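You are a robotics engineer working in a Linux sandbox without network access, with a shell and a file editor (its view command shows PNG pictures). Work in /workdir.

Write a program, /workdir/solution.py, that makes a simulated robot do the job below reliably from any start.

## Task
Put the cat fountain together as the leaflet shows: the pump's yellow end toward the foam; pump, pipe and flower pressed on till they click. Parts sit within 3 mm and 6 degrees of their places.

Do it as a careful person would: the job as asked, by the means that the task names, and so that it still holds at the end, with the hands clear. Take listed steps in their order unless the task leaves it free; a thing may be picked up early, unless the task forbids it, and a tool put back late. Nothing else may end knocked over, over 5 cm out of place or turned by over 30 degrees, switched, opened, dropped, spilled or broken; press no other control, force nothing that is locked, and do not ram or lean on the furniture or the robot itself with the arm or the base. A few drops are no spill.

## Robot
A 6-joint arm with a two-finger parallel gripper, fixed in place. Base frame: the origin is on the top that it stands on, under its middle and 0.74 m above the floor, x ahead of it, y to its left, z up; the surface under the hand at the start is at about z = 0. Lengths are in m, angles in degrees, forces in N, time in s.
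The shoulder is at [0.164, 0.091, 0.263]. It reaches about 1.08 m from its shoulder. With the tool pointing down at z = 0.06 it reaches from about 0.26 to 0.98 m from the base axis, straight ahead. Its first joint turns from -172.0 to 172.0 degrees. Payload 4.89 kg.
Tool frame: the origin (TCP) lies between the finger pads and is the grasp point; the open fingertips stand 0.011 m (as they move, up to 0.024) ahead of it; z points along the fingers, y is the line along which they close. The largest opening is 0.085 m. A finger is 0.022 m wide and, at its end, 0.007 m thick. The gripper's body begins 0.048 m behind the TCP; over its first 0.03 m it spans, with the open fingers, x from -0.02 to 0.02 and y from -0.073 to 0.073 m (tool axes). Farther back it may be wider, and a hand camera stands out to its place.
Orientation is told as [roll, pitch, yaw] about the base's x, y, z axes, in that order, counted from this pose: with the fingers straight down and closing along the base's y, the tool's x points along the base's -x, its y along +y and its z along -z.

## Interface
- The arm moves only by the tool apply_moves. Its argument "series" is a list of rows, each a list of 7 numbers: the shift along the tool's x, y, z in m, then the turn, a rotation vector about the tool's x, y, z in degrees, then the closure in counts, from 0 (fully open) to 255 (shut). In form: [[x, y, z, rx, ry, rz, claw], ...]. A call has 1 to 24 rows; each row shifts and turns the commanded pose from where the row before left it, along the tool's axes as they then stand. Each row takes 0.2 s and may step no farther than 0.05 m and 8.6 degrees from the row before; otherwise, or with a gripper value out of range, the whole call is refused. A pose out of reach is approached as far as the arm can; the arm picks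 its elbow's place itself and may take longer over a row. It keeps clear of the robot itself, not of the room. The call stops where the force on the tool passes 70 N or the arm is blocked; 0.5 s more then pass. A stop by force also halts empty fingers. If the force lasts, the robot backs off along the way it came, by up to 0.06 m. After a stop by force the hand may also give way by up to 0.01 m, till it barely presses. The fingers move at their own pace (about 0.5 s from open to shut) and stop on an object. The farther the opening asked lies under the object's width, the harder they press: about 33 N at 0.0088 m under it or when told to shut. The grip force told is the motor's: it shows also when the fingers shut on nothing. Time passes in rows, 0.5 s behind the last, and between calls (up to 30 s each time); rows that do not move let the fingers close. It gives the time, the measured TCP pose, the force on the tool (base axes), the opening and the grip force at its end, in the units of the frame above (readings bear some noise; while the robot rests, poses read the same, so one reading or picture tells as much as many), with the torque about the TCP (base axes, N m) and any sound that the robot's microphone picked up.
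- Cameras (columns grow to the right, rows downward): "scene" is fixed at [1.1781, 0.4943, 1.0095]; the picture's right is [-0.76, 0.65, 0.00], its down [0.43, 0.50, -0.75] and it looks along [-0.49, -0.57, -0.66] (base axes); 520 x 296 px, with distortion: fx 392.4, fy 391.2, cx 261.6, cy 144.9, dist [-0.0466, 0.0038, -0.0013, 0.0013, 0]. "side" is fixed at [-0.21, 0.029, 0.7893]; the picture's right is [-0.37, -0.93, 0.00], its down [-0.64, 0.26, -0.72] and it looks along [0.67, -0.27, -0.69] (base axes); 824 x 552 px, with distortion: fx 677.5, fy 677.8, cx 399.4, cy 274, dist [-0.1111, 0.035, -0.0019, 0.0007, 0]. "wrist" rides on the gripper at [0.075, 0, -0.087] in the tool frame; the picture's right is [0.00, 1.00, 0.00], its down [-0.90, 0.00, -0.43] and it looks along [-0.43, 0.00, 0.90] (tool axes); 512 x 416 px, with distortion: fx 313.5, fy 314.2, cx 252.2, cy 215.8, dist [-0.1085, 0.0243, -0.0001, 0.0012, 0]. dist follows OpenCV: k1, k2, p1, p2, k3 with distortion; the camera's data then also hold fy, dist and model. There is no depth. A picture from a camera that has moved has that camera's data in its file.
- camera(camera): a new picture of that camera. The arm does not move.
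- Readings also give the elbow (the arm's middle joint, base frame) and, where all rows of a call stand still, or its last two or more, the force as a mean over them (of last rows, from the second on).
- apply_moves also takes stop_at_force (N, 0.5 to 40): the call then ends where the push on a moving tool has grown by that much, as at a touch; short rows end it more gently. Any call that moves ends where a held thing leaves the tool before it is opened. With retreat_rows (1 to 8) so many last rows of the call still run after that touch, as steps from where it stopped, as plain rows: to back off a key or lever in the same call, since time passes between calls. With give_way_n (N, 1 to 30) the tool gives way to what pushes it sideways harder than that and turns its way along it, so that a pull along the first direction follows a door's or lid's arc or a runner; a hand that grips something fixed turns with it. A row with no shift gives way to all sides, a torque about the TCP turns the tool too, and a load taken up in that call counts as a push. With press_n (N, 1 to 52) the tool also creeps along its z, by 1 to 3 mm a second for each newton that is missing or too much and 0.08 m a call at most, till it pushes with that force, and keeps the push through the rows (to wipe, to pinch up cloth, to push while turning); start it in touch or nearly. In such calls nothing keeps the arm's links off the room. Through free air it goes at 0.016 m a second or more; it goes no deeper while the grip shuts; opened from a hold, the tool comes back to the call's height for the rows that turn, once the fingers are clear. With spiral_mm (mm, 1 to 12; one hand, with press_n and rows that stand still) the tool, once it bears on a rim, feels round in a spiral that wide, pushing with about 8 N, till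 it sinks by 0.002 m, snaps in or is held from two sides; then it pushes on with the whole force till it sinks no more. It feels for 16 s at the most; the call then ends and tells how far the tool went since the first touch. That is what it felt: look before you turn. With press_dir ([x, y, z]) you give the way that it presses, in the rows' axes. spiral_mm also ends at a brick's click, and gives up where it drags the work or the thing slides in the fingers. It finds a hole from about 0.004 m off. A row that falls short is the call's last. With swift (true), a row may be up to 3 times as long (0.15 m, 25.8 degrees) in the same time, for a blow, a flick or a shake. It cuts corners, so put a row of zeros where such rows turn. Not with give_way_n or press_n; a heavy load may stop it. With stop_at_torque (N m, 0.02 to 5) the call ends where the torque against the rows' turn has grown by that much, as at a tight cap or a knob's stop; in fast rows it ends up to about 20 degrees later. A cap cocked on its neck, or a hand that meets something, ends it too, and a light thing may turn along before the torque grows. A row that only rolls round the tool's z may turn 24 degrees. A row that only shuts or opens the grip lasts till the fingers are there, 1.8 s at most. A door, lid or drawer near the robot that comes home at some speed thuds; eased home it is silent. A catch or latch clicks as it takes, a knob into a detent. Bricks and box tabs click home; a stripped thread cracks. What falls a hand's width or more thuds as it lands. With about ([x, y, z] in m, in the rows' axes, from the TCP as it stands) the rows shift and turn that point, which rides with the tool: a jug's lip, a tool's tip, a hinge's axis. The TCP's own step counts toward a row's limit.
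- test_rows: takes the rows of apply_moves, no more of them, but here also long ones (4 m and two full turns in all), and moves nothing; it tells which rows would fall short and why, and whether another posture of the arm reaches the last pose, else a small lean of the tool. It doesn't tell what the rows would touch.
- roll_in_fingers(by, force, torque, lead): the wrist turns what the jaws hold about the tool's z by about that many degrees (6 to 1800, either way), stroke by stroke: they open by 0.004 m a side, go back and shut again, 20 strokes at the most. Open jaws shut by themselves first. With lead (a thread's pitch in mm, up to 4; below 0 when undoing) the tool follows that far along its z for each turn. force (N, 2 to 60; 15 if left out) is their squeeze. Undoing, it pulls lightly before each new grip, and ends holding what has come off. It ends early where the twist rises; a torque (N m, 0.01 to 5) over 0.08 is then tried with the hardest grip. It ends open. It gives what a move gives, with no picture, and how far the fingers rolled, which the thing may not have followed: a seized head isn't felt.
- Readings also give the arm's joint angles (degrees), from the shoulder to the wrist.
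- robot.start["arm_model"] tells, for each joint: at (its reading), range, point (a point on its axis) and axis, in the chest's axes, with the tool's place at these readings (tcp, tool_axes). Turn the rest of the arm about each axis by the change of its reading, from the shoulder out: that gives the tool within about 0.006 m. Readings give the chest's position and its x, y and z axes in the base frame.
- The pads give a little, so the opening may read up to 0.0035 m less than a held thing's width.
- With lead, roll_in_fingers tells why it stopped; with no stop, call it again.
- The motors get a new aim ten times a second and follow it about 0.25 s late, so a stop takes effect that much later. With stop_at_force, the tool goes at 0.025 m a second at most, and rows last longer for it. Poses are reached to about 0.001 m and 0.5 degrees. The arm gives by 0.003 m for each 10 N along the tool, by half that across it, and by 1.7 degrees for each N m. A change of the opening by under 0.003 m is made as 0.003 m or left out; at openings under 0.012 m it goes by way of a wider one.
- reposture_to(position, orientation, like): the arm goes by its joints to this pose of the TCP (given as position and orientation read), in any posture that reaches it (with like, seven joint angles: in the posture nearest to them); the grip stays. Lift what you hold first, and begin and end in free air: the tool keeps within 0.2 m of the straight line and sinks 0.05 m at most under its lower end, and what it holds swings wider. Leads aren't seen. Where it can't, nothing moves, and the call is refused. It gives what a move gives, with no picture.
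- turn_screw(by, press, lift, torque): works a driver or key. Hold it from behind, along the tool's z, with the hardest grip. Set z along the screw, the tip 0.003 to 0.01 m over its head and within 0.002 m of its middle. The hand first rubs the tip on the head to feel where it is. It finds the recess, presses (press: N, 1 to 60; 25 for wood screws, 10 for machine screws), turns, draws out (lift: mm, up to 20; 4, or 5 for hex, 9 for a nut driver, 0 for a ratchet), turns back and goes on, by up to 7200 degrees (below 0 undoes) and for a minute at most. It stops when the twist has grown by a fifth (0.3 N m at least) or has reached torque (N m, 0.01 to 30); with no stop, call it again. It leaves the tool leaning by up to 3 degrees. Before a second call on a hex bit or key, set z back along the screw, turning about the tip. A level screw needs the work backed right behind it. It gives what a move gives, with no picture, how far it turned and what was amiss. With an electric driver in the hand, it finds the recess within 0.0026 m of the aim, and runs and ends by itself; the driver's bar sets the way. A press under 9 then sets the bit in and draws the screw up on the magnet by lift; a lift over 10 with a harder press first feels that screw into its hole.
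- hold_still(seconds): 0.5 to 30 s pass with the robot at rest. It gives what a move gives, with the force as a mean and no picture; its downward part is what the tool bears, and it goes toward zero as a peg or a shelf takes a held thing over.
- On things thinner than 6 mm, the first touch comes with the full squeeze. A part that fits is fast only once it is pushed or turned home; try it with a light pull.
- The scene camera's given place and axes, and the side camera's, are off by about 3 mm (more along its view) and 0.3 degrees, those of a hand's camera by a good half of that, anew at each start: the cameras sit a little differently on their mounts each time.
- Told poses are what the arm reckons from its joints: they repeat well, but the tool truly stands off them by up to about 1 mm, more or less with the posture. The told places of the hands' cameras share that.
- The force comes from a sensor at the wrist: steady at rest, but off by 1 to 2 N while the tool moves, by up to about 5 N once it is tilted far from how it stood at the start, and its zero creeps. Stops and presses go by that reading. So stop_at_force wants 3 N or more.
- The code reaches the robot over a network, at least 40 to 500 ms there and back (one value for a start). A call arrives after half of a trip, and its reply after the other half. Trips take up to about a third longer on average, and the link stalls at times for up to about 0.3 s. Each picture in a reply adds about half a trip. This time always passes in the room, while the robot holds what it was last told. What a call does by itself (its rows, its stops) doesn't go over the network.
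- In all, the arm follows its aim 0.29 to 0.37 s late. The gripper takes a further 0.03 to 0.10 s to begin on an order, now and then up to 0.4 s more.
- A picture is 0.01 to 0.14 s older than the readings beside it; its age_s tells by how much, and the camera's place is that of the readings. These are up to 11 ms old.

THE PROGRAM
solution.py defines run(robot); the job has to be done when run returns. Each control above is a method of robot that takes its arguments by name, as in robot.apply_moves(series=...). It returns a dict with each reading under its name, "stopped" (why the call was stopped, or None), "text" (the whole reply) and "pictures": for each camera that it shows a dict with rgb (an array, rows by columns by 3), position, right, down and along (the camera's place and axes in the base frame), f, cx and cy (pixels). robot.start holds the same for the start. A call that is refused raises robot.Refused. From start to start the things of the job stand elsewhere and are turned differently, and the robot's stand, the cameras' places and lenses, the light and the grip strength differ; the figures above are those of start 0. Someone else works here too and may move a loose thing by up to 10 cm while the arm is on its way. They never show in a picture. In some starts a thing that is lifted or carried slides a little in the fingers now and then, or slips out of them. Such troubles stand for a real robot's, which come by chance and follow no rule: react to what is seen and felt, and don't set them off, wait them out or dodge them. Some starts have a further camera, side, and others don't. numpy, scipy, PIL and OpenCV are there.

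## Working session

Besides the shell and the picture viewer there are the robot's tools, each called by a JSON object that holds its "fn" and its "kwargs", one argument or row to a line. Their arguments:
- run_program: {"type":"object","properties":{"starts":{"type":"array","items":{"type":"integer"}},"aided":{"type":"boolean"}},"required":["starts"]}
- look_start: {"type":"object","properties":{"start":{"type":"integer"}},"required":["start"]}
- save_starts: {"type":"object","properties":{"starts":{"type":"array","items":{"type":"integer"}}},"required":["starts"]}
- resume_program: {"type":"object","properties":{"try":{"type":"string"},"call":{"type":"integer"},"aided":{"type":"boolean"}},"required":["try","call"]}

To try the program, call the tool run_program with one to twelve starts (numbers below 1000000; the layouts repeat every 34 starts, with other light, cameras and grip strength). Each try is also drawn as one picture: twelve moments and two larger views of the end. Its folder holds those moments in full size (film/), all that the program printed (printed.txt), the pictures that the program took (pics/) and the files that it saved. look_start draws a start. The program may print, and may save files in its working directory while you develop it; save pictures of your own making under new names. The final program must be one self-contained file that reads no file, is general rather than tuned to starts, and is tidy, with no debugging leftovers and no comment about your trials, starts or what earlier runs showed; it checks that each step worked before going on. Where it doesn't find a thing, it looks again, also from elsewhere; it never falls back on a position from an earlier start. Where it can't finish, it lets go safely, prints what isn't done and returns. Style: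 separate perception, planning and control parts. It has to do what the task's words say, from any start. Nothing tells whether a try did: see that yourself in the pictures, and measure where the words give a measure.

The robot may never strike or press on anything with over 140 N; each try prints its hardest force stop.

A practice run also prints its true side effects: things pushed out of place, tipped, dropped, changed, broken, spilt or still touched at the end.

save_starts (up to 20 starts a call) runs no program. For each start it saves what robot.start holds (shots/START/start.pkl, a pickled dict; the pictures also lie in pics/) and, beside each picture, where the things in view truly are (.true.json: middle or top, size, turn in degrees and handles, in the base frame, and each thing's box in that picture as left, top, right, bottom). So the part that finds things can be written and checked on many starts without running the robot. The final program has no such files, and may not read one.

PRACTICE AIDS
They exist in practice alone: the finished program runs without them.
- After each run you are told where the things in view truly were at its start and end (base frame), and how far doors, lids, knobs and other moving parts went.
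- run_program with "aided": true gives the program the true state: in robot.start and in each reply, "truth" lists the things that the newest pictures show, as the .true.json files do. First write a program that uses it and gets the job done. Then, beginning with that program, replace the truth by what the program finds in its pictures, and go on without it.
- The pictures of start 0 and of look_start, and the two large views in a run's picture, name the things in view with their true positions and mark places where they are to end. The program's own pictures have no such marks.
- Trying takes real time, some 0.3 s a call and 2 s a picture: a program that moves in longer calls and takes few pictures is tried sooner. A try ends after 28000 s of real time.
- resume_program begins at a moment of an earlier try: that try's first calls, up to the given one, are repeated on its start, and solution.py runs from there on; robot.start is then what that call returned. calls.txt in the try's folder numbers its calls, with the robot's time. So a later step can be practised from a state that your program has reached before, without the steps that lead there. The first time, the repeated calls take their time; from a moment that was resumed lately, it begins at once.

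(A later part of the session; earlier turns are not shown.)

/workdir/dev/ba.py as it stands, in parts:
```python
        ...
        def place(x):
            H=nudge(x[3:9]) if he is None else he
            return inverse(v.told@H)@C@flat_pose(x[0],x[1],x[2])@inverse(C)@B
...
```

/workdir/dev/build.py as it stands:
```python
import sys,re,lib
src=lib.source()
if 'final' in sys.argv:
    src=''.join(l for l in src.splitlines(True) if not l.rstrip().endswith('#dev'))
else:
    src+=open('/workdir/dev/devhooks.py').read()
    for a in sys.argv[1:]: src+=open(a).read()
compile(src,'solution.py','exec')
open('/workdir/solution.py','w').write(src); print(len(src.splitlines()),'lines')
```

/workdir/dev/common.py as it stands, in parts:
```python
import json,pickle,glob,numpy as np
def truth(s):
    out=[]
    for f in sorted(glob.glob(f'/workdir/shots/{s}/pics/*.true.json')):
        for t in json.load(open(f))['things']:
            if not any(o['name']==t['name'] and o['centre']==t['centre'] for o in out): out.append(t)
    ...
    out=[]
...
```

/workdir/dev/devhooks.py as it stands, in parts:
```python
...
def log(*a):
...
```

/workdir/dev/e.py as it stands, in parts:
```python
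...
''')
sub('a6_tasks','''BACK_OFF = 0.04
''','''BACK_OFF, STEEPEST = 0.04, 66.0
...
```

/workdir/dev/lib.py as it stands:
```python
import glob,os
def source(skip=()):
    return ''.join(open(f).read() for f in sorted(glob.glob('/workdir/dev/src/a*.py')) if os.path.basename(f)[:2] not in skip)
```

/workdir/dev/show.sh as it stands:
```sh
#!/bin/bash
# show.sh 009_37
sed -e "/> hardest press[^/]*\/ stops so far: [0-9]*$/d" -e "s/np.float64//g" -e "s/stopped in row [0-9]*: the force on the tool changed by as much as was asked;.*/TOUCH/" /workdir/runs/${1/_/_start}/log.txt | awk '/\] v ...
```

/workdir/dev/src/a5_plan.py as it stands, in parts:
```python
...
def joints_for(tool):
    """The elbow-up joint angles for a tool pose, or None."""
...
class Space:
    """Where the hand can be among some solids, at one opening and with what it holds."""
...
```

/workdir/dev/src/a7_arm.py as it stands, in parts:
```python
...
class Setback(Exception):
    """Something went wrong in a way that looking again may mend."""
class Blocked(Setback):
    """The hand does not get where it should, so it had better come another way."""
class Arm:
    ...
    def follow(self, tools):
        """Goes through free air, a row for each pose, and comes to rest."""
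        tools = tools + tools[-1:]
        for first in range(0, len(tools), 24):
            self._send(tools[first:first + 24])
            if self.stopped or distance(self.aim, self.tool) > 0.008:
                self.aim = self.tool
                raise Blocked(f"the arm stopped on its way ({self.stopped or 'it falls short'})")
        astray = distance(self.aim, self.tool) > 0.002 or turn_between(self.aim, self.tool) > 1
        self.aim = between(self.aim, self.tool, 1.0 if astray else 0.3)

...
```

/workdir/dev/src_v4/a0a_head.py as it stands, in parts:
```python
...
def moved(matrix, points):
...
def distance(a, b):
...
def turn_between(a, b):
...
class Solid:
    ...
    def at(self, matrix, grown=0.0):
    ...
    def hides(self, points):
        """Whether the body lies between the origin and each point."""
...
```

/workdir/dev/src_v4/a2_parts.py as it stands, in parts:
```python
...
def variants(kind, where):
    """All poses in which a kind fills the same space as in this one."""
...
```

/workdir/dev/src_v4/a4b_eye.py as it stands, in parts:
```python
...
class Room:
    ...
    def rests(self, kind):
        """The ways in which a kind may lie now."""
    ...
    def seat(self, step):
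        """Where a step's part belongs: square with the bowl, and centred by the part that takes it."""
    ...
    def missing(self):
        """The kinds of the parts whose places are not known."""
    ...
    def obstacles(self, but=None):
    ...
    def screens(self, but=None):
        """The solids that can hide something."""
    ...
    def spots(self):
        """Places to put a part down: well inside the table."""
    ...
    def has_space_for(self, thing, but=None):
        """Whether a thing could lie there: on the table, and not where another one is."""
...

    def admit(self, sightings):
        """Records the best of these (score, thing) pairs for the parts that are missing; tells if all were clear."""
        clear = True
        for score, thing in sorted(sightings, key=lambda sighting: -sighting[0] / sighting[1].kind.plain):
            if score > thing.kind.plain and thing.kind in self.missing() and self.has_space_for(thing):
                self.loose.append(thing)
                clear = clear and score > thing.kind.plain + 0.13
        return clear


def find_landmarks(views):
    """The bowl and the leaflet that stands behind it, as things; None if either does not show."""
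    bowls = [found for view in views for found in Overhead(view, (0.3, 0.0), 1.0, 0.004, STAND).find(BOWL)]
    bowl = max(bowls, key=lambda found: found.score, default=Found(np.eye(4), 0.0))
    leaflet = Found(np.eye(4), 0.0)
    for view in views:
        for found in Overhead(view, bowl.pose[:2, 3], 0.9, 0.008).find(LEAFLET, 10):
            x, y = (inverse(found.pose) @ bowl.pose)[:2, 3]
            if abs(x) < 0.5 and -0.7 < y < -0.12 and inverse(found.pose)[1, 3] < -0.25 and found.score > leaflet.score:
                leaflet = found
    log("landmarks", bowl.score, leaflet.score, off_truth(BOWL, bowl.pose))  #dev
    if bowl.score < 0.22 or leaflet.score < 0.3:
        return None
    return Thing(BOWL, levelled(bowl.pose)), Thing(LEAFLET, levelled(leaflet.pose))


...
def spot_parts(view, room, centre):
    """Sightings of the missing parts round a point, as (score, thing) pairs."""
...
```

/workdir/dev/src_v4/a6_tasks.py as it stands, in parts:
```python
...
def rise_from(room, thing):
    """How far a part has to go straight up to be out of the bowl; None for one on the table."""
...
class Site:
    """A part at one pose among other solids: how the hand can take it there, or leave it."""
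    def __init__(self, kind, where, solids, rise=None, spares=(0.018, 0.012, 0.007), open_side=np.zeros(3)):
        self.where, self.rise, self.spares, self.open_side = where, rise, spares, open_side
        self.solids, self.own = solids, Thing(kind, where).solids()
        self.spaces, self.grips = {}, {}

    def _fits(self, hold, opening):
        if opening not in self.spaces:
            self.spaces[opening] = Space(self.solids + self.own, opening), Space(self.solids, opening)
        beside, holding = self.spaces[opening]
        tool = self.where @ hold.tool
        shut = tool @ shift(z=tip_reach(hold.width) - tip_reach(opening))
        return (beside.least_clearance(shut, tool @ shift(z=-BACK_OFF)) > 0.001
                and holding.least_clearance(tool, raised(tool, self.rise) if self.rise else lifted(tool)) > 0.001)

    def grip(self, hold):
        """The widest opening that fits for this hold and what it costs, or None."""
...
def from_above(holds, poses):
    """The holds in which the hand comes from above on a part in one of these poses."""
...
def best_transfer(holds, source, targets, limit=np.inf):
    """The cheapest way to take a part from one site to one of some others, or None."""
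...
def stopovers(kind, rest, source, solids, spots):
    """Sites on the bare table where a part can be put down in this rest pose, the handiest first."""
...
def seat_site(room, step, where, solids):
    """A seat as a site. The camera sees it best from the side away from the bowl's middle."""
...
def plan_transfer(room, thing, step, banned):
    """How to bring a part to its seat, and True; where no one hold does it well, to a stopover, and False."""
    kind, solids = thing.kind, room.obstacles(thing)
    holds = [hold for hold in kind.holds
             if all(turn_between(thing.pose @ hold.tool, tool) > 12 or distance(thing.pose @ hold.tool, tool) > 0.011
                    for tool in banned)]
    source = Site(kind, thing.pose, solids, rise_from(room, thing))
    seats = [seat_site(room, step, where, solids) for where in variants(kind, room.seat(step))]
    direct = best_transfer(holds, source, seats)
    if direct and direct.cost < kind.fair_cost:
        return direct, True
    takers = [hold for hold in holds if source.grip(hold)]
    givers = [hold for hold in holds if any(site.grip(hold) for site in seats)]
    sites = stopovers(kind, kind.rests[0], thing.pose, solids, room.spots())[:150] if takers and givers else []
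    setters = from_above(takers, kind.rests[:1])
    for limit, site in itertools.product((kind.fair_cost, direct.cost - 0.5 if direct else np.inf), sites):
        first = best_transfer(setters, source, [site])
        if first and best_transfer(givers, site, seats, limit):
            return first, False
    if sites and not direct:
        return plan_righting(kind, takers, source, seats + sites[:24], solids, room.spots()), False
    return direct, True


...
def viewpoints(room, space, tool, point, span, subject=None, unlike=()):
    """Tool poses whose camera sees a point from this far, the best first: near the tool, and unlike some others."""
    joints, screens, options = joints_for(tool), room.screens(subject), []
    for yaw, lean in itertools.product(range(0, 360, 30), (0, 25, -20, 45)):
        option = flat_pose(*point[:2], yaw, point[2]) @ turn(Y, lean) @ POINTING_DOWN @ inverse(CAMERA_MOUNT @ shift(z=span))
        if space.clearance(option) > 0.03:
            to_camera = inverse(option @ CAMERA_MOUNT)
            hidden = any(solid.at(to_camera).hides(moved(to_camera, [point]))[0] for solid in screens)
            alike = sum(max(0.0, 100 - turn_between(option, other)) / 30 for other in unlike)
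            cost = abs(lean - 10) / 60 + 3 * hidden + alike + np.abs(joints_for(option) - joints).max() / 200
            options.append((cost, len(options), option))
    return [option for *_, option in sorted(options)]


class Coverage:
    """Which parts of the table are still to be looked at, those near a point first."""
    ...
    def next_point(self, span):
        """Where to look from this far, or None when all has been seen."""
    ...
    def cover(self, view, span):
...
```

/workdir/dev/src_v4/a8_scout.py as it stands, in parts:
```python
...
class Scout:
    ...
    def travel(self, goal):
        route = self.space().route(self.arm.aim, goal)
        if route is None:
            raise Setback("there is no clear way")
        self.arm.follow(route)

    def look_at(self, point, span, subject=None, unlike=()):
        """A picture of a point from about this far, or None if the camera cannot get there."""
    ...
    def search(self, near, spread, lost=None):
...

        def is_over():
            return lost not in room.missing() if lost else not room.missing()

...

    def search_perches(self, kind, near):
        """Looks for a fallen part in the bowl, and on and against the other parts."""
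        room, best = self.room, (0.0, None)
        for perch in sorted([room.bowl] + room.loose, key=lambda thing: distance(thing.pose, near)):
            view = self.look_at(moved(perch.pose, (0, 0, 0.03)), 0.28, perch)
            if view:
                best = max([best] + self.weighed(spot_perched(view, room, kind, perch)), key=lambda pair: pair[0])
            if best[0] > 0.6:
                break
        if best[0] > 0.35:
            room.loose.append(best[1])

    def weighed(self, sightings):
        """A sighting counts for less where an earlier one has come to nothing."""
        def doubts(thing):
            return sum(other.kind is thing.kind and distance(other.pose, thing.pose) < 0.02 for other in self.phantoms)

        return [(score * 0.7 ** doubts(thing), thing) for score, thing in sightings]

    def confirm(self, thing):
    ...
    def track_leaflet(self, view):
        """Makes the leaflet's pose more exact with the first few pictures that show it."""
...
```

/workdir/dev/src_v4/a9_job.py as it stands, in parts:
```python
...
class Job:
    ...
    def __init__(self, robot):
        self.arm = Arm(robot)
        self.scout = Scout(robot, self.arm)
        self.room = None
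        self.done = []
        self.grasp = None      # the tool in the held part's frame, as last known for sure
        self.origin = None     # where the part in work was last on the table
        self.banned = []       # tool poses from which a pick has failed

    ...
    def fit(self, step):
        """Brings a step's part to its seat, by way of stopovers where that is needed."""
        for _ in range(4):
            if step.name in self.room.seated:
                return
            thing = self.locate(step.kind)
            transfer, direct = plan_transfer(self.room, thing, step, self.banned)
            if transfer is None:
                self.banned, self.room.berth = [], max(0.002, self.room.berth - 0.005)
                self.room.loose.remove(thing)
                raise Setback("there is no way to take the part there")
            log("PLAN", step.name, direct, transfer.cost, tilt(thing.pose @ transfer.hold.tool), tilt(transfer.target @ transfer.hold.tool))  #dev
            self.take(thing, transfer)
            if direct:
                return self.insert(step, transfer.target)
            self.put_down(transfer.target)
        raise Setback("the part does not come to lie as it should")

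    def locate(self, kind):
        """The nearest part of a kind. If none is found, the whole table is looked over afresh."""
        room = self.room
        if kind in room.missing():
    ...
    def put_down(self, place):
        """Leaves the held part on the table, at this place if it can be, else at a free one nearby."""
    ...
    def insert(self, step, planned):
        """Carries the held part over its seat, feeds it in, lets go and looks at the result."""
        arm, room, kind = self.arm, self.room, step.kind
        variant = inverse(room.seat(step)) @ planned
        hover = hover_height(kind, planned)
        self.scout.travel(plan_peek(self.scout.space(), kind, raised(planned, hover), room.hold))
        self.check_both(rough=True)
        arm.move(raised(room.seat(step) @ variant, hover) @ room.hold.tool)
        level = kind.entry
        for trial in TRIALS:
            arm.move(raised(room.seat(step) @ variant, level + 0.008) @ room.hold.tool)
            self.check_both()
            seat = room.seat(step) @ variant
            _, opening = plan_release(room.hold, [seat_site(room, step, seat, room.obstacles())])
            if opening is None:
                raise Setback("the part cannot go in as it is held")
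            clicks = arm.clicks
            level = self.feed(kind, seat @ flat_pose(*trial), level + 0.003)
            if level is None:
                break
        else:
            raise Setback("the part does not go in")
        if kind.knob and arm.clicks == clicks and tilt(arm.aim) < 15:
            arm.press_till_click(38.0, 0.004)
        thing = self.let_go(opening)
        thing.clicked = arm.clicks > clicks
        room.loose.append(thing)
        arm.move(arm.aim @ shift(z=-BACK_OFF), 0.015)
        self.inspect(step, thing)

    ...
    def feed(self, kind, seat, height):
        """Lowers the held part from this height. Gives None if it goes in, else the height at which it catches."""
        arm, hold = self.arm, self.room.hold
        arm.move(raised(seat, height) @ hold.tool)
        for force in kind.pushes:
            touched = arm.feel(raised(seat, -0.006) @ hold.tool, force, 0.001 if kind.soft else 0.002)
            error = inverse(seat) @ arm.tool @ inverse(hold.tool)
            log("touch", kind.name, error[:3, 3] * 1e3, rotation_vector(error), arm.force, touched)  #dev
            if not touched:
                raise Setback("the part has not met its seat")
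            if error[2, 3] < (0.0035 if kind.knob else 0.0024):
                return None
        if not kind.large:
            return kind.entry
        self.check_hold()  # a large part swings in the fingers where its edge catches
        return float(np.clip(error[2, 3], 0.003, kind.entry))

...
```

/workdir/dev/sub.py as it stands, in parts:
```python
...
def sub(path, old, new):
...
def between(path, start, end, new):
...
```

```bash
cd /workdir/dev; cat src/a2_parts.py; cat plan_before.txt
```

```text
# A way to hold a part: the tool's pose in the part's frame, the part's width there,
# and how much less it is liked than the best way.
Hold = namedtuple("Hold", "tool width cost")
SLANTS = (-55, -45, -35, -15, 0, 15, 35, 45, 55)


def pinches(x, y, lowest, width, yaws, cost=0.0, rest=np.eye(4), leans=range(-45, 46, 5)):
    """Holds on a part in a rest pose, with the pads no lower than the given height.

    The jaws close along y turned by each yaw, and the hand leans about that line.
    """
    holds = []
    for yaw, lean in itertools.product(yaws, leans):
        height = lowest + PAD * (abs(np.cos(np.radians(lean))) + abs(np.sin(np.radians(lean))))
        tool = flat_pose(x, y, yaw, height) @ turn(Y, lean) @ POINTING_DOWN @ shift(z=PAD - tip_reach(width))
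        holds.append(Hold(inverse(rest) @ tool, width, cost))
    return holds


def all_round(holds, period):
    """These holds and their twins on a part that is the same after a turn about z."""
    return [hold._replace(tool=turn(Z, yaw) @ hold.tool) for hold in holds for yaw in np.arange(0, 360, period)]


@dataclass(eq=False)
class Kind:
    """A kind of part. Its frame lies in the middle of its underside."""
    name: str
    shape: Shape
    period: float                                # the turn about z after which it is the same
    holds: list = field(default_factory=list)
    rests: list = field(default_factory=lambda: [np.eye(4)])
    tumbles: list = field(default_factory=list)  # further rest poses, which it may take if it falls
    entry: float = 0.0                           # height over its seat at which it can first touch
    pushes: tuple = (4.0, 9.0)                   # the forces with which it is fed in
    fair_cost: float = 1.3                       # a dearer hold is worth a stopover
    knob: float = 0.0                            # height at which a part that clicks is pressed on
    soft: bool = False
    plain: float = 0.35                          # the score from which it counts as seen

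    def rest_like(self, where):
        """The rest pose that is most like this pose."""
        rests = [twin for rest in self.rests + self.tumbles for twin in variants(self, rest)]
        return min(rests, key=lambda rest: round(angle_between(rest[2, :3], where[2, :3])))

    @cached_property
    def radius(self):
        return np.linalg.norm(self.shape.samples[:, :2], axis=1).max()

    @cached_property
    def anywhere(self):
        """The kind as it looks off the table: a shiny one loses the colours that it has there."""
        shape = copy.copy(self.shape)
        shape.spots = [] if shape.turned else shape.spots
        return replace(self, shape=shape)

    @property
    def large(self):
        """Whether it is large enough for a slight tilt to show in a picture."""
        return self.radius > 0.04


def variants(kind, where):
    """All poses in which a kind fills the same space as in this one."""
    return [where @ turn(Z, yaw) for yaw in np.arange(0, 360, kind.period)]


def nearest_variant(kind, where, near):
    return min(variants(kind, where), key=lambda variant: turn_between(variant, near))


def outline_points(kind):
    """Points all over a part, to keep it clear of the room."""
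    points = kind.shape.samples[:, :3]
    return points[np.unique(np.rint(points / 0.012), axis=0, return_index=True)[1]]


def make_bowl():
    shape = Shape(0.003)
    shape.prism(rounded_rectangle(-0.0982, 0.0982, -0.0731, 0.0731, 0.0085), 0.004, 0.068,
                foot=0.3, radius=0.002, ends_teal=True)
    shape.prism(rounded_rectangle(-0.0985, 0.0985, -0.0725, 0.0725, 0.0085)[::-1], 0.067, 0.068,
                foot=0.0, radius=0.002, weight=0.3)
    shape.spacing = 0.002
    shape.prism(rounded_rectangle(-0.0273, 0.052, -0.0215, 0.0215), 0.006, 0.0139)
    shape.mark(rounded_rectangle(-0.0247, 0.0247, -0.0187, 0.0187), 0.0139)
    shape.mark(rounded_rectangle(0.0297, 0.0491, -0.0187, 0.0187), 0.0139)
    shape.solids.append(Solid.box((-0.1, -0.075, 0.0), (0.1, 0.075, 0.006)))
    for side in (-1, 1):
        shape.solids.append(Solid.box((-0.1, side * 0.071, 0.0), (0.1, side * 0.075, 0.07)))
        shape.solids.append(Solid.box((side * 0.096, -0.075, 0.0), (side * 0.1, 0.075, 0.07)))
        shape.solids.append(Solid.box((-0.0273, side * 0.019, 0.0), (0.052, side * 0.0215, 0.014)))
    shape.paint(TEAL, ((-0.07, -0.04, 0.07), (-0.04, 0.04), [0.006]), ((-0.07, 0.0, 0.07), (-0.073, 0.073), [0.068]))
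    return Kind("bowl", shape, 360)


def make_pump():
    shape = Shape(0.0015)
    shape.block((-0.024, -0.018, 0.0), (0.0145, 0.018, 0.032), 0.0023, tone=DARKER)
    shape.block((0.0145, -0.018, 0.0), (0.024, 0.018, 0.032), 0.002)
    shape.cylinder(0.0055, 0.032, 0.04, ends=(0, 1), weight=0.4)
    shape.paint(DARK, ((-0.018, -0.006, 0.008), (-0.012, 0.012), [0.032]), up=[Z])
    shape.paint(YELLOW, ([0.0195], (-0.011, 0.0, 0.011), [0.032]), up=[Z])
    for sign, colour in ((-1, DARK), (1, YELLOW)):
        shape.paint(DARK, ((-0.018, -0.006, 0.008), [sign * 0.018], (0.006, 0.026)), up=[sign * Y])
        shape.paint(YELLOW, ([0.0195], [sign * 0.018], (0.007, 0.016, 0.025)), up=[sign * Y])
        shape.paint(colour, ([sign * 0.024], (-0.011, 0.011), (0.007, 0.025)), up=[sign * X])
    holds = pinches(0, 0, 0.013, 0.036, (0, 180)) + pinches(0, 0, 0.013, 0.048, (90, 270), cost=0.3)
    tumbles = [shift(z=height) @ turn(axis, angle) @ shift(z=-0.016)
               for axis, height in ((X, 0.018), (Y, 0.024)) for angle in (-90, 90)]
    holds += [hold for rest, width, yaw in zip(tumbles, (0.048, 0.048, 0.036, 0.036), (90, 90, 0, 0))
              for hold in pinches(0, 0, 0.008, width, (yaw, yaw + 180), 2.0, rest, SLANTS)]
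    return Kind("pump", shape, 360, holds, tumbles=tumbles, entry=0.008, knob=0.04, plain=0.27)


def foam_shape(thickness=0.018, width=0.036):
    shape = Shape(0.0015)
    shape.block((-thickness / 2, -width / 2, 0.0), (thickness / 2, width / 2, 0.028), 0.0018)
    shape.paint(BLUE, ((-0.004, 0.004), (-0.011, 0.0, 0.011), (0.009, 0.019)))
    return shape


def make_foam():
    holds = pinches(0, 0, 0.013, 0.036, (0, 180)) + pinches(0, 0, 0.013, 0.018, (90, 270), cost=0.3)
    tumbles = [shift(z=height) @ turn(axis, angle) @ shift(z=-0.014)
               for axis, height in ((Y, 0.009), (X, 0.018)) for angle in (-90, 90)]
    holds += [hold for rest, width, yaw in zip(tumbles, (0.036, 0.036, 0.018, 0.018), (0, 0, 90, 90))
              for hold in pinches(*moved(rest, 0.02 * Z)[:2], 0.003, width, (yaw, yaw + 180), 2.0, rest, SLANTS)]
    return Kind("foam", foam_shape(), 180, holds, tumbles=tumbles, entry=0.008, pushes=(3.5,), soft=True)


def make_pipe():
    shape = Shape(0.0015, turned=True)
    shape.cylinder(0.012, 0.0, 0.009, crease=0.6)
    shape.cylinder(0.009, 0.009, 0.066, ends=(0, 1), crease=0.6)
    shape.cylinder(0.005, 0.066, 0.0745, ends=(0, 1))
    shape.mark(circle(0.0035, 14), 0.0745, tone=DARKER)
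    for colour, up in ((GREY, SIDES[:4]), (DIM, SIDES[4:])):  # upright steel mirrors the table
        shape.paint(colour, ([-0.005], (-0.003, 0.003), (0.005, 0.02, 0.035, 0.05, 0.06)), up=up)
    for side in (-1, 1):
        shape.paint(BARE, ([0.0], [side * 0.019], (0.005, 0.025, 0.045, 0.065)), ([0.0], [0.0], [0.037 + side * 0.055]))
    lying = shift(z=0.0106) @ turn(Y, 92.6) @ shift(z=-0.0375)
    across = pinches(0.012, 0, 0.0025, 0.018, (0, 180), rest=lying, leans=range(-60, 61, 5))
    rolled = pinches(0.012, 0, 0.006, 0.018, (0, 180), rest=lying)
    holds = (across + pinches(0, 0, 0.04, 0.018, range(0, 360, 30), leans=range(-45, 46, 15))
             + [Hold(turn(Z, roll) @ hold.tool, hold.width, 1.0) for hold in rolled for roll in (-14, -7, 7, 14)])
    return Kind("pipe", shape, 15, holds, [lying, np.eye(4)], entry=0.008, fair_cost=3.6, knob=0.0745, plain=0.22)


def make_holder():
    shape = Shape(0.003)
    shape.prism(rounded_rectangle(-0.094, 0.094, -0.069, 0.069, 0.006), 0.0, 0.004, tone=LIGHTER)
    shape.solids.append(Solid.box((-0.094, -0.069, 0.0), (0.094, 0.069, 0.004)))
    shape.slots(0.055, 0.014, 0.0014, 9, 0.004)
    for middle, wall in itertools.product((-0.055, 0.055), (0.0, 0.0023)):
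        x, y = 0.0221 + wall, 0.0512 + wall
        shape.mark(rounded_rectangle(middle - x, middle + x, -y, y), 0.0085, weight=0.3)
    shape.mark(circle(0.0099), 0.03, tone=DARKER)
    shape.cylinder(0.0158, 0.004, 0.03, ends=(0, 1), weight=0.3)
    shape.paint(PALE, ((-0.085, -0.025, 0.025, 0.085), (-0.06, 0.06), [0.004]))
    holds = pinches(0, 0, 0.0125, 0.032, (90, 270)) + pinches(0, 0, 0.0125, 0.032, range(0, 360, 15), cost=1.0)
    return Kind("holder", shape, 180, holds, entry=0.064, pushes=(4.0,), plain=0.45)


def make_filter():
    shape = Shape(0.003)
    shape.prism(rounded_rectangle(-0.02, 0.02, -0.049, 0.049, 0.003), 0.001, 0.015, radius=0.001)
    shape.solids.append(Solid.box((-0.021, -0.05, 0.0), (0.021, 0.05, 0.016)))
    shape.mark(rounded_rectangle(-0.017, 0.017, -0.046, 0.046), 0.016, tone=DARKER)
    shape.mark(rounded_rectangle(-0.0207, 0.0207, -0.0497, 0.0497, 0.0035), 0.0003, -1, tone=LIGHTER)
    shape.paint(DARK, ((-0.01, 0.01), (-0.036, 0.0, 0.036), [0.016]), up=[Z])
    shape.paint(GREEN, ((-0.019, 0.019), (-0.04, -0.015, 0.015, 0.04), [0.016]), up=[Z])
    shape.paint(GREEN, ((-0.014, 0.0, 0.014), (-0.042, -0.015, 0.015, 0.042), [0.0]), up=[-Z])
    for sign in (-1, 1):
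        shape.paint(GREEN, ([sign * 0.021], (-0.042, -0.015, 0.015, 0.042), (0.005, 0.011)), up=[sign * X])
        shape.paint(GREEN, ((-0.014, 0.0, 0.014), [sign * 0.05], (0.005, 0.011)), up=[sign * Y])
    holds = [hold for y in (-0.03, 0.0, 0.03) for hold in pinches(0, y, 0.0065, 0.042, (90, 270), 8 * abs(y))]
    flipped, on_end, on_side = (shift(z=height) @ turn(axis, angle) @ shift(z=-0.008)
                                for axis, angle, height in ((X, 180, 0.008), (X, 90, 0.05), (Y, 90, 0.021)))
    for y in (-0.033, 0.033):
        holds += pinches(0, y, 0.0035, 0.042, (90, 270), 2.0, flipped, SLANTS)
        holds += all_round(pinches(0, y, 0.012, 0.016, (90, 270), 2.0, on_side, SLANTS), 180)
    return Kind("filter", shape, 180, holds, tumbles=[flipped, on_end, on_side], entry=0.018)


def make_dish():
    shape = Shape(0.003)
    shape.prism(rounded_rectangle(-0.0986, 0.0986, -0.0736, 0.0736), 0.005, 0.0165, weight=0.5)
    shape.solids.append(Solid.box((-0.1, -0.075, 0.003), (0.1, 0.075, 0.0095)))
    shape.slots(0.069, 0.009, 0.0012, 7, 0.0095)
    shape.mark(circle(0.017), 0.034, tone=DARKER)
    shape.cylinder(0.022, 0.0095, 0.034, ends=(0, 1), weight=0.3)
    shape.paint(PALE, ((-0.08, -0.04, 0.04, 0.08), (-0.05, 0.05), [0.0095]))
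    holds = pinches(0, 0, 0.014, 0.044, (90, 270)) + pinches(0, 0, 0.014, 0.044, range(0, 360, 15), cost=1.0)
    return Kind("dish", shape, 180, holds, entry=0.049)


def make_flower():
    shape = Shape(0.0015)
    waves = 6 * np.arange(60) * 2 * np.pi / 60
    petals = circle(0.0234 - 0.0025 * np.cos(waves) + 0.0002 * np.cos(2 * waves), 60)
    shape.prism(petals, 0.0118, 0.0175, foot=1.0, radius=0.0018)
    shape.solids += [Solid.drum(0.0225, 0.01, 0.0193), Solid.drum(0.01, 0.0, 0.01)]
    shape.cylinder(0.0108, 0.021, 0.027, tone=DARKER)
    shape.paint(YELLOW, ((-0.004, 0.004), (-0.004, 0.004), [0.027]), up=[Z])
    shape.paint(PALE, ((-0.016, 0.016), (-0.009, 0.009), [0.0193]), ([0.0], (-0.019, 0.019), [0.0193]), up=[Z])
    shape.paint(PALE, ((-0.016, 0.016), (-0.009, 0.009), [0.01]), ([0.0], (-0.019, 0.019), [0.01]), up=[-Z])
    shape.paint(PALE, ((-0.016, 0.0, 0.016), (-0.016, 0.0, 0.016), [0.0147]), up=SIDES[:4])
    flipped, on_edge = shift(z=0.027) @ turn(X, 180), shift(z=0.025) @ turn(Y, 90) @ shift(z=-0.0147)
    leaning = shift(z=0.0059) @ turn(Y, 36)
    holds = (pinches(0, 0, 0.007, 0.054, range(0, 360, 30))
             + pinches(0, 0, 0.003, 0.054, range(0, 360, 60), 2.0, flipped, SLANTS))
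    return Kind("flower", shape, 60, holds, tumbles=[flipped, on_edge, leaning], entry=0.009, knob=0.027, plain=0.3)


def make_leaflet():
    """The leaflet leans on its own stand, just in front of a wall."""
    shape = Shape(0.008)
    corners = [(-0.21, -0.095, 0.0), (0.21, -0.095, 0.0), (0.21, 0.055, 0.265), (-0.21, 0.055, 0.265)]
    face = unit(np.array([0.0, -0.265, 0.15]))
    for a, b in zip(corners, np.roll(corners, -1, axis=0)):
        shape.edge(a, b, left=face, tone=LIGHTER)
    shape.solids.append(Solid.hull(corners + [(x, 0.1, z) for x, _, z in corners], [face]))
    return Kind("leaflet", shape, 360)


BOWL, PUMP, FOAM, PIPE = make_bowl(), make_pump(), make_foam(), make_pipe()
HOLDER, FILTER, DISH, FLOWER = make_holder(), make_filter(), make_dish(), make_flower()
LEAFLET = make_leaflet()

# The leaflet's steps: each part, its seat in the bowl's frame, and the earlier step that takes it.
Step = namedtuple("Step", "name kind seat base")
STEPS = (
    Step("pump", PUMP, shift(0.0, 0.0, 0.006), None),
    Step("foam", FOAM, shift(0.0394, 0.0, 0.006), None),
    Step("pipe", PIPE, shift(0.0, 0.0, 0.038), "pump"),
    Step("filter holder", HOLDER, shift(0.0, 0.0, 0.048), "pipe"),
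    Step("first filter", FILTER, shift(0.055, 0.0, 0.052), "filter holder"),
    Step("second filter", FILTER, shift(-0.055, 0.0, 0.052), "filter holder"),
    Step("dish", DISH, shift(0.0, 0.0, 0.064), None),
    Step("flower", FLOWER, shift(0.0, 0.0, 0.104), "pipe"),
)


@dataclass(eq=False)
class Thing:
    """A thing in the room, where it was last seen."""
    kind: Kind
    pose: np.ndarray
    clicked: bool = False
    perched: bool = False  # it lies on or against another thing

    def solids(self):
        return [solid.at(self.pose) for solid in self.kind.shape.solids]


0  11
1  7
```

```bash
cd /workdir/dev; cat > e2.py <<'EOF'
from sub import *
# bans
sub('a6_tasks','''        self.spaces, self.grips = {}, {}

    def _fits(self, hold, opening):
        if opening not in self.spaces:
            self.spaces[opening] = Space(self.solids + self.own, opening), Space(self.solids, opening)
        beside, holding = self.spaces[opening]
        tool = self.where @ hold.tool
''','''        self.spaces, self.grips = {}, {}
        self.banned = []  # tool poses that have failed

    def _fits(self, hold, opening):
        tool = self.where @ hold.tool
        if any(turn_between(tool, other) < 12 and distance(tool, other) < 0.011 for other in self.banned):
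            return False
        if opening not in self.spaces:
            self.spaces[opening] = Space(self.solids + self.own, opening), Space(self.solids, opening)
        beside, holding = self.spaces[opening]
''')
between('a6_tasks','''    kind, solids = thing.kind, room.obstacles(thing)
    holds = [hold''','''    setters = from_above(takers, kind.rests[:1])''','''    kind, solids = thing.kind, room.obstacles(thing)
    source = Site(kind, thing.pose, solids, rise_from(room, thing))
    seats = [seat_site(room, step, where, solids) for where in variants(kind, room.seat(step))]
    for site in [source] + seats:
        site.banned = banned
    direct = best_transfer(kind.holds, source, seats)
    if direct and direct.cost < kind.fair_cost:
        return direct, True
    takers = [hold for hold in kind.holds if source.grip(hold)]
    givers = [hold for hold in kind.holds if any(site.grip(hold) for site in seats)]
    sites = stopovers(kind, kind.rests[0], thing.pose, solids, room.spots())[:150] if takers and givers else []
    for site in sites:
        site.banned = banned
''')
sub('a9_job','''            if direct:
                return self.insert(step, transfer.target)
            self.put_down(transfer.target)
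''','''            try:
                if direct:
                    return self.insert(step, transfer.target)
                self.put_down(transfer.target)
            except Blocked:
                self.banned.append(transfer.target @ transfer.hold.tool)
                raise
''')
sub('a9_job','''# tool poses from which a pick has failed''','''# tool poses at which taking or leaving a part has failed''')
sub('a9_job','''raise Setback("the part has not met its seat")''','''raise Blocked("the part has not met its seat")''')
sub('a9_job','''raise Setback("the part does not go in")''','''raise Blocked("the part does not go in")''')
sub('a8_scout','''raise Setback("there is no clear way")''','''raise Blocked("there is no clear way")''')
sub('a7_arm','''                raise Blocked(f"the arm stopped on its way ({self.stopped or 'it falls short'})")
''','''                if "left the tool" in (self.stopped or ""):
                    raise Setback("the part has slipped on the way")
                raise Blocked(f"the arm stopped on its way ({self.stopped or 'it falls short'})")
''')
# second looks
between('a8_scout','''        def is_over():''','''    def search_perches''','''        def is_over(margin):
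            room.loose = list(known)
            room.admit(sightings, margin)
            log("missing", [k.name for k in room.missing()], margin)  #dev
            return lost not in room.missing() if lost else not room.missing()

        def settles(view, point):
            room.loose = list(known)
            sightings.extend(self.weighed(spot_parts(view, room, point)))
            return is_over(0.13)

        for span in (0.28,) if lost else (0.42, 0.28):
            coverage = Coverage(room, near, spread)
            while (point := coverage.next_point(span)) is not None:
                if view := self.look_at(point, span):
                    self.track_leaflet(view)
                    coverage.cover(view, span)
                    if settles(view, point):
                        return
            for hunch in room.hunches(sightings):
                if view := self.look_at(hunch.middle(), 0.2):
                    sightings[:] = [(score, thing) for score, thing in sightings if not thing.is_like(hunch)]
                    if settles(view, hunch.middle()):
                        return
            if is_over(0.0):
                return

''')
sub('a8_scout','''        def doubts(thing):
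            return sum(other.kind is thing.kind and distance(other.pose, thing.pose) < 0.02 for other in self.phantoms)

        return [(score * 0.7 ** doubts(thing), thing) for score, thing in sightings]
''','''        return [(score * 0.7 ** sum(map(thing.is_like, self.phantoms)), thing) for score, thing in sightings]
''')
between('a4b_eye','''    def admit(self, sightings):''','''

def find_landmarks''','''    def could_be_missing(self, sightings):
        """Those of some (score, thing) pairs that may show a missing part, the best first."""
        for score, thing in sorted(sightings, key=lambda sighting: -sighting[0] / sighting[1].kind.plain):
            if score > 0.7 * thing.kind.plain and thing.kind in self.missing() and self.has_space_for(thing):
                yield score, thing

    def admit(self, sightings, margin):
        """Records the best sightings of the missing parts, as far as they are plain by this margin."""
        for score, thing in self.could_be_missing(sightings):
            if score > thing.kind.plain + margin:
                self.loose.append(thing)

    def hunches(self, sightings):
        """A few faint sightings that are worth a closer look."""
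        things = []
        for _, thing in self.could_be_missing(sightings):
            if not any(map(thing.is_like, things)):
                things.append(thing)
        return things[:5]
''')
sub('a2_parts','''        return [solid.at(self.pose) for solid in self.kind.shape.solids]
''','''        return [solid.at(self.pose) for solid in self.kind.shape.solids]

    def middle(self):
        return moved(self.pose, self.kind.shape.samples[:, :3].mean(axis=0))

    def is_like(self, other):
        """Whether the other one is of the same kind and at about the same place."""
        return other.kind is self.kind and np.linalg.norm(other.middle() - self.middle()) < 0.025
''')
sub('a6_tasks','''    joints, screens, options = joints_for(tool), room.screens(subject), []
''','''    joints, screens, options = joints_for(tool), room.screens(subject), []
    patch = point + np.vstack([np.zeros(3), 0.035 * X, -0.035 * X, 0.035 * Y, -0.035 * Y])
''')
sub('a6_tasks','''            hidden = any(solid.at(to_camera).hides(moved(to_camera, [point]))[0] for solid in screens)
''','''            hidden = np.any([solid.at(to_camera).hides(moved(to_camera, patch)) for solid in screens], axis=0).mean()
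''')
sub('a6_tasks','''3 * hidden + alike''','''5 * hidden + alike''')
EOF
python3 e2.py; python3 build.py; cat plan_before.txt; pgrep -fa t_plan
```

```text
2233 lines
0  11
1  7
2  6
3  8
4  9
5  7
6 pipe:0.1(0/0)>> 14
```

```bash
cd /workdir/dev; python3 t_plan.py plain 0 > plan_after.txt 2>&1; paste -d'|' plan_before.txt plan_after.txt
```

```text
0  11|0  11
1  7|1  6
2  6|2  6
3  8|3  7
4  9|4  8
5  7|5  8
6 pipe:0.1(0/0)>> 14|6 pipe:0.1(0/0)>> 14
7  8|7  8
8  7|8  8
9  8|9  8
10  8|10  9
11  6|11  7
12 pipe:0.1(0/0)>> 13|12 pipe:0.1(0/0)>> 14
13  8|13  8
14 pipe:0.1(0/0)>> filter:0.8(20/20) 13|14 pipe:0.1(0/0)>> filter:0.8(20/20) 13
15  6|15  6
16 pipe:0.2(0/0)>> 13|16 pipe:0.2(0/0)>> 13
17  8|17  8
18  8|18  8
19 foam:1.0(20/20)>> pipe:2.3(17/17)>> 14|19 foam:1.0(20/20)>> pipe:2.3(17/17)>> 14
20 pipe:2.1(26/26)>> 13|20 pipe:2.1(26/26)>> 14
21  11|21  11
22 filter:2.0(35/35)>> 9|22 filter:2.2(35/35)>> 11
23 pipe:0.5(0/0)>> 13|23 pipe:0.5(0/0)>> 13
24  7|24  8
25  9|25  9
26  9|26  9
27 pipe:0.0(0/0)>> 14|27 pipe:0.0(0/0)>> 14
28 foam:1.1(25/25)>> 9|28 foam:1.1(25/25)>> 10
29  12|29  12
30 pipe:0.2(0/0)>> 12|30 pipe:0.2(0/0)>> 13
31  8|31  8
32  8|32  7
33 pipe:0.2(5/5)>> 13|33 pipe:0.2(5/5)>> 13
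```

{"fn": "run_program", "kwargs": {
  "starts": [61,68],
  "aided": true
}}

```text
start 61: the program ran to its end; ended at 469 s after 248 calls; force stops 0; side effects: none; picture: runs/025_start61/film.png
truly, at the start (base frame, m): fountain bowl middle [0.129, -0.437, 0.035], turned -169.0 degrees; foam strainer middle [0.303, -0.205, 0.014], turned -174.0 degrees; filter holder middle [0.123, -0.677, 0.015], turned -176.0 degrees; carbon filter middle [0.352, -0.538, 0.008], turned 96.0 degrees; carbon filter middle [0.3, -0.907, 0.008], turned 40.0 degrees; drinking dish middle [0.525, -0.157, 0.017], turned -176.0 degrees; fountain pump middle [0.448, -0.318, 0.02], turned -92.0 degrees; riser pipe middle [0.369, -0.74, 0.011], turned -46.0 degrees; flower spout middle [0.461, -0.711, 0.014], turned 93.0 degrees
truly, at the end (base frame, m): fountain bowl middle [0.129, -0.437, 0.035], turned -169.0 degrees; foam strainer middle [0.09, -0.445, 0.02], turned -169.0 degrees; filter holder middle [0.129, -0.437, 0.063], turned -169.0 degrees; carbon filter middle [0.075, -0.447, 0.06], turned 11.0 degrees; carbon filter middle [0.182, -0.426, 0.06], turned 11.0 degrees; drinking dish middle [0.128, -0.438, 0.081], turned -169.0 degrees; fountain pump middle [0.129, -0.437, 0.026], turned -169.0 degrees; riser pipe middle [0.129, -0.437, 0.076], turned 34.0 degrees; flower spout middle [0.129, -0.437, 0.118], turned 72.0 degrees
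pump: the part has been moved
pipe: the part has been moved
pipe: there is no way to take the part there
The fountain is put together.

start 68: the program ran to its end; ended at 528 s after 221 calls; force stops 0; side effects: none; picture: runs/025_start68/film.png
truly, at the start (base frame, m): fountain bowl middle [0.598, -0.195, 0.035], turned -23.0 degrees; foam strainer middle [0.566, -0.484, 0.014], turned 164.0 degrees; filter holder middle [0.344, -0.193, 0.015], turned 66.0 degrees; carbon filter middle [0.44, -0.413, 0.008], turned 12.0 degrees; carbon filter middle [0.319, -0.41, 0.008], turned -5.0 degrees; drinking dish middle [0.76, -0.412, 0.017], turned 168.0 degrees; fountain pump middle [0.837, -0.198, 0.02], turned 106.0 degrees; riser pipe middle [0.126, -0.236, 0.011], turned -27.0 degrees; flower spout middle [0.204, -0.45, 0.014], turned -48.0 degrees
truly, at the end (base frame, m): fountain bowl middle [0.599, -0.195, 0.035], turned -23.0 degrees; foam strainer middle [0.636, -0.21, 0.02], turned 157.0 degrees; filter holder middle [0.599, -0.195, 0.063], turned 157.0 degrees; carbon filter middle [0.65, -0.216, 0.06], turned -23.0 degrees; carbon filter middle [0.549, -0.174, 0.06], turned -23.0 degrees; drinking dish middle [0.599, -0.195, 0.081], turned 158.0 degrees; fountain pump middle [0.599, -0.195, 0.026], turned -23.0 degrees; riser pipe middle [0.599, -0.195, 0.076], turned 170.0 degrees; flower spout middle [0.599, -0.195, 0.118], turned -23.0 degrees
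The fountain is put together.
```

```bash
cd /workdir/dev; ./show.sh 025_68 | cut -c1-170 | sed -n 1,50p; ./show.sh 025_61 | cut -c1-170 | grep -v "held\|fountain" | sed -n 1,90p
```

```text
[0] landmarks 0.5 0.8 4.0,3.8,-1
v1 [9] bowl [0.42, 0.33, 0.3, 0.19] -0.7,0.2,1
v2 [16] bowl [0.75, 0.58, 0.49, 0.37] 1.0,-1.0,1
v3 [27] bowl [0.72, 0.56, 0.47] 2.6,1.5,0
v4 [32] bowl [0.8, 0.58, 0.56, 0.35] 1.9,0.2,0
[32] mount [-0.66 -0.13  1.58] [-0.34  0.15  0.04] [(0.6916735468709799), (0.5114450382230339)] 0.6,0.3,0
v5 [36] leaflet [-1.7   8.67  0.08] 0.84 32
[36] spot [('pipe', 0.29, '292.9,60.8,93'), ('pipe', 0.28, '289.4,53.2,-89'), ('pump', 0.72, '-0.6,0.6,-0'), ('foam', 0.43, '2.8,5.7,-8'), ('filter', 0.54, '-0.4,-1.5,0')
[36] missing ['foam', 'pipe', 'holder', 'filter', 'dish', 'flower'] 0.13
v6 [46] spot [('pipe', 0.21, '23.1,-14.5,-3'), ('pipe', 0.19, '140.5,15.7,94'), ('pipe', 0.19, '223.0,130.1,8'), ('pipe', 0.18, '12.1,-3.4,-171'), ('pipe', 0.17, '247.4,-
[46] missing ['foam', 'pipe', 'dish'] 0.13
v7 [57] spot [('pipe', 0.25, '1060.5,272.0,-3'), ('pipe', 0.23, '1155.5,370.0,44'), ('pipe', 0.22, '1135.4,364.6,37'), ('pipe', 0.2, '1298.9,333.0,-3'), ('pipe', 0.19, '1
[57] missing ['foam', 'pipe', 'dish'] 0.13
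v8 [68] leaflet [ 2.15 -6.21 -0.23] 0.7 137
[68] spot [('pipe', 0.17, '558.7,-228.6,16'), ('foam', 0.66, '0.3,-0.7,3'), ('filter', 0.66, '-0.6,0.3,-0'), ('filter', 0.37, '5.0,-26.2,0'), ('dish', 0.64, '-0.6,0.1,-0'
[68] missing ['pipe'] 0.13
v9 [77] spot [('pipe', 0.24, '190.5,119.3,98'), ('pipe', 0.24, '189.8,117.7,-87'), ('pipe', 0.22, '231.5,132.8,8'), ('holder', 0.57, '0.9,-0.7,-0'), ('foam', 0.37, '-512.
[77] missing ['pipe'] 0.13
v10 [88] leaflet [0.48 0.59 0.28] 0.72 190
[88] spot [('filter', 0.8, '0.4,0.8,-0'), ('filter', 0.77, '-0.1,0.6,-0'), ('flower', 0.77, '0.5,1.1,0')]
[88] missing ['pipe'] 0.13
v11 [100] spot [('pipe', 0.24, '689.4,-254.9,-164'), ('dish', 0.61, '0.3,0.5,-0')]
[100] missing ['pipe'] 0.13
v12 [110] leaflet [ 0.27 -0.42  0.07] 0.61 312
[110] spot [('pipe', 0.17, '534.9,-201.1,-79'), ('pump', 0.26, '-389.5,-242.5,-4'), ('foam', 0.68, '0.4,-0.3,-0'), ('filter', 0.7, '-0.7,0.6,-0'), ('filter', 0.37, '-2.3,
[110] missing ['pipe'] 0.13
v13 [122] spot [('pipe', 0.25, '0.2,0.0,-0'), ('pipe', 0.18, '20.6,-13.4,-3')]
[122] missing ['pipe'] 0.13
v14 [137] spot [('pipe', 0.19, '1057.3,420.0,-3'), ('pipe', 0.18, '1124.4,405.1,14'), ('pipe', 0.17, '1092.3,412.2,-165'), ('dish', 0.28, '693.1,620.0,12')]
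[137] missing ['pipe'] 0.13
[137] missing [] 0.0
[137] PLAN pump True 0.2 0.02 0.0
v15 [150] lying pump 0.68 -0.4,0.9,-0 0.38
v16 [154] lying pump 0.63 -0.8,1.0,-0 0.44
[161] gripped 0.04 0.04 26.8
v17 [164] held pump fast [0.47 0.16 0.04] [ 0.02  0.14 -0.1 ] [0.77 0.77 0.77 0.77 0.78]
v18 [171] held pump fast [0.41 0.19 0.15] [-0.02  0.1  -0.01] [0.59 0.6  0.59 0.59 0.6 ]
[171] fountain [-0.74 -0.27 -0.08 -0.  ] 0.74 236 -0.2,0.4,0
v19 [175] held pump fast [0.61 0.05 0.17] [-0.01  0.07 -0.15] [0.52 0.52 0.52 0.53 0.53]
[175] fountain [ 0.12  0.13  0.   -0.16] 0.67 92 -0.1,0.5,0
[180]    > TOUCH
[180] touch pump [0.27 0.04 1.09] [ 0.01 -0.14 -0.04] [0.1 0.4 0.9] True
[182] push [-1.   0.9  5.5] 0.1
[183] push [-2.3  1.9 10.3] 0.2
[185] push [-2.1  1.1 15.1] 0.3
[186] push [-2.5  1.6 17.3] 0.4
[188]    > heard: snap
[188] push [-4.8  2.3 21. ] 1.2
v20 [195] fountain [ 0.22 -0.03  0.05  0.07] 0.59 495 0.1,0.3,0
[195] CHECK pump [-0.01 -0.14  0.  ] [0.   0.   0.55] 0.53 [ 4.96  0.5  -0.32] [  1.04 -12.01   0.34] 0.68 True
[0] landmarks 0.56 0.69 -0.5,-1.5,1
v1 [8] bowl [0.68, 0.49, 0.41] -3.0,-1.0,-0
v2 [13] bowl [0.37, 0.3, 0.29, 0.2] 0.9,0.8,-0
v3 [18] bowl [0.56, 0.39, 0.34, 0.24] -0.1,0.9,-0
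v4 [27] bowl [0.7, 0.52, 0.45, 0.15] -2.3,-1.5,-0
[27] mount [-1.3   0.27 -1.9 ] [-0.24  0.22 -0.07] [(0.66966348746892), (0.5062449240325176)] -1.3,-0.7,0
v5 [31] spot [('pipe', 0.37, '-5.9,5.2,-173'), ('pipe', 0.36, '-9.8,7.6,-3'), ('pipe', 0.28, '-194.4,128.3,-130'), ('pipe', 0.27, '-163.6,106.6,-36'), ('holder', 0.64, '-
[31] missing ['pump', 'filter', 'dish'] 0.13
v6 [41] spot [('pump', 0.49, '-0.1,0.2,-1'), ('foam', 0.74, '-1.1,-0.1,3')]
[41] missing ['filter', 'dish'] 0.13
v7 [51] leaflet [ 7.31 -6.58 -0.63] 0.86 44
[51] spot [('pipe', 0.33, '-0.1,3.0,6'), ('pipe', 0.3, '-161.7,93.9,-33'), ('pipe', 0.29, '-239.5,60.2,1'), ('pipe', 0.23, '-15.2,23.4,1'), ('pipe', 0.22, '4.8,-2.4,-175'
[51] missing ['dish'] 0.13
v8 [62] spot [('pipe', 0.25, '-244.5,71.1,1'), ('pipe', 0.24, '-162.0,31.8,135'), ('pipe', 0.22, '-192.4,3.9,-125'), ('pipe', 0.21, '-182.6,5.1,52'), ('holder', 0.6, '-1.
[62] missing ['dish'] 0.13
v9 [74] leaflet [ 1.43 -0.32 -0.38] 0.72 140
[74] spot [('pipe', 0.38, '-157.5,101.5,-40'), ('pipe', 0.36, '-158.0,109.2,142'), ('pipe', 0.19, '-166.4,125.2,1'), ('pipe', 0.17, '-178.6,127.3,-133'), ('filter', 0.75,
[74] missing ['holder', 'dish'] 0.13
v10 [88] leaflet [-0.04 -0.15  0.2 ] 0.68 276
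[88] spot [('pump', 0.5, '0.0,0.6,-0'), ('flower', 0.57, '-3.5,-2.7,1')]
[88] missing ['holder', 'dish'] 0.13
v11 [97] leaflet [-0.65  0.13 -0.08] 0.64 373
[97] spot [('pipe', 0.17, '66.8,608.0,-47'), ('pump', 0.38, '6.3,0.4,-2'), ('dish', 0.4, '0.2,-1.8,-0')]
[97] missing ['holder', 'dish'] 0.13
v12 [108] spot [('pipe', 0.29, '-307.6,116.2,54'), ('pipe', 0.24, '-242.7,64.2,1'), ('pipe', 0.24, '-164.1,36.3,135'), ('pipe', 0.22, '-191.3,6.7,1'), ('pipe', 0.22, '-16
[108] missing ['holder', 'dish'] 0.13
v13 [121] spot [('dish', 0.51, '-0.6,-1.1,-0')]
[121] missing ['holder'] 0.13
[121] missing ['holder'] 0.0
v14 [127] spot [('foam', 0.82, '0.1,0.9,-1')]
[127] missing ['holder'] 0.13
v15 [134] spot [('pipe', 0.22, '-158.5,36.8,136'), ('pipe', 0.21, '-234.9,57.1,1'), ('pipe', 0.21, '-185.2,123.9,-132'), ('pipe', 0.18, '-163.4,103.1,-36'), ('holder', 0.
[134] missing ['holder'] 0.13
v16 [139] leaflet [-0.13  0.39 -0.05] 0.61 403
[139] spot [('pipe', 0.41, '-1.9,0.6,-175'), ('pump', 0.59, '-0.7,0.6,1'), ('pump', 0.35, '-1.6,-37.3,-179'), ('filter', 0.78, '-1.3,-0.5,0'), ('flower', 0.63, '-1.2,-1.7
[139] missing [] 0.13
[139] PLAN pump True 0.05 0.04 0.0
v17 [146] lying pump 0.51 0.1,0.2,-1 0.87
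v18 [148] lying pump 0.48 0.1,0.2,3 60.0
pump: the part has been moved
[148] PLAN pump True 0.05 0.05 0.0
v19 [150] lying pump 0.5 -0.2,0.4,-1 0.29
v20 [152] lying pump 0.51 0.4,0.2,-1 0.56
[158] gripped 0.04 0.04 41.7
[170]    > TOUCH
[170] touch pump [0.81 0.05 6.2 ] [ 0.18 -0.24  0.09] [-1.3  0.  -1.2] True
[172]    > TOUCH
[172] touch pump [ 0.96 -0.31  0.8 ] [-0.02 -0.24  0.09] [-1.7  0.8  0.7] True
[173] push [-3.8  1.2  5.3] 0.2
[174] push [-2.9  4.5 12. ] 0.3
[175]    > heard: snap
[175] push [-4.1  3.5 13.1] 1.6
[180] CHECK pump [ 0.47 -0.25  0.  ] [0.  0.  0.4] 0.73 [ 4.14 -0.55 -0.54] [-0.57 -8.47  0.52] 0.75 True
[180] PLAN foam True 0.23 10.0 10.0
v25 [187] lying foam 0.84 -0.4,0.2,-0 0.83
v26 [189] lying foam 0.84 -0.4,0.1,0 0.16
[195] gripped 0.03 0.04 15.0
[209]    > TOUCH
[209] touch foam [0.1  0.28 0.03] [ 0.1   0.2  -0.06] [ 0.5  1.  -0.3] True
[213] CHECK foam [0.17 0.06 0.  ] [0.   0.   0.25] 0.72 [-3.85 -0.36 -0.66] [-0.96 11.52  0.14] 0.76 False
[213] PLAN pipe True 2.85 40.0 52.6
v31 [218] lying pipe 0.58 -1.3,0.4,-0 74.2
pipe: the part has been moved
pipe: there is no way to take the part there
v32 [225] spot [('pipe', 0.46, '-1.8,-0.8,-1'), ('pipe', 0.31, '-2.1,-0.2,-177'), ('pipe', 0.21, '20.3,-22.6,1'), ('pipe', 0.18, '-11.6,5.9,1')]
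[225] missing [] 0.13
[225] PLAN pipe False 0.04 0.0 0.0
v33 [235] lying pipe 0.56 -1.2,0.2,-1 1.11
v34 [238] lying pipe 0.61 -0.8,0.0,-0 0.4
[243] gripped 0.02 0.02 41.9
[252]    > TOUCH
[254] PLAN pipe True 3.04 40.0 52.6
v37 [256] lying pipe 0.58 -0.0,-0.3,85 4.17
v38 [259] lying pipe 0.59 0.1,-0.2,85 0.14
[264] gripped 0.02 0.02 41.5
[280]    > TOUCH
[280] touch pipe [-0.32  1.04  1.77] [0.2  0.13 0.3 ] [-1.   1.2 -1.7] True
[283] CHECK pipe [0.35 0.22 0.  ] [ 0.    0.   -0.18] 0.39 [-0.49  0.29  2.83] [-0.04 -2.57 -0.06] 0.49 False
[292]    > TOUCH
[292] top 1.11
[294] push [0.1 0.3 5.7] 0.1
[295] push [ 0.4  1.2 10.6] 0.3
[296]    > heard: snap
[296] push [-0.7  4.1 14.1] 1.4
[301] PLAN filter holder True 0.01 0.07 0.0
v44 [303] lying holder 0.77 -1.2,-0.0,-0 0.94
v45 [306] lying holder 0.79 -1.0,-0.3,0 0.42
[312] gripped 0.03 0.03 41.7
[326]    > TOUCH
[326] touch holder [ 0.37 -0.09  0.41] [ 0.1   0.01 -0.09] [ 0.4  0.8 -0.1] True
```

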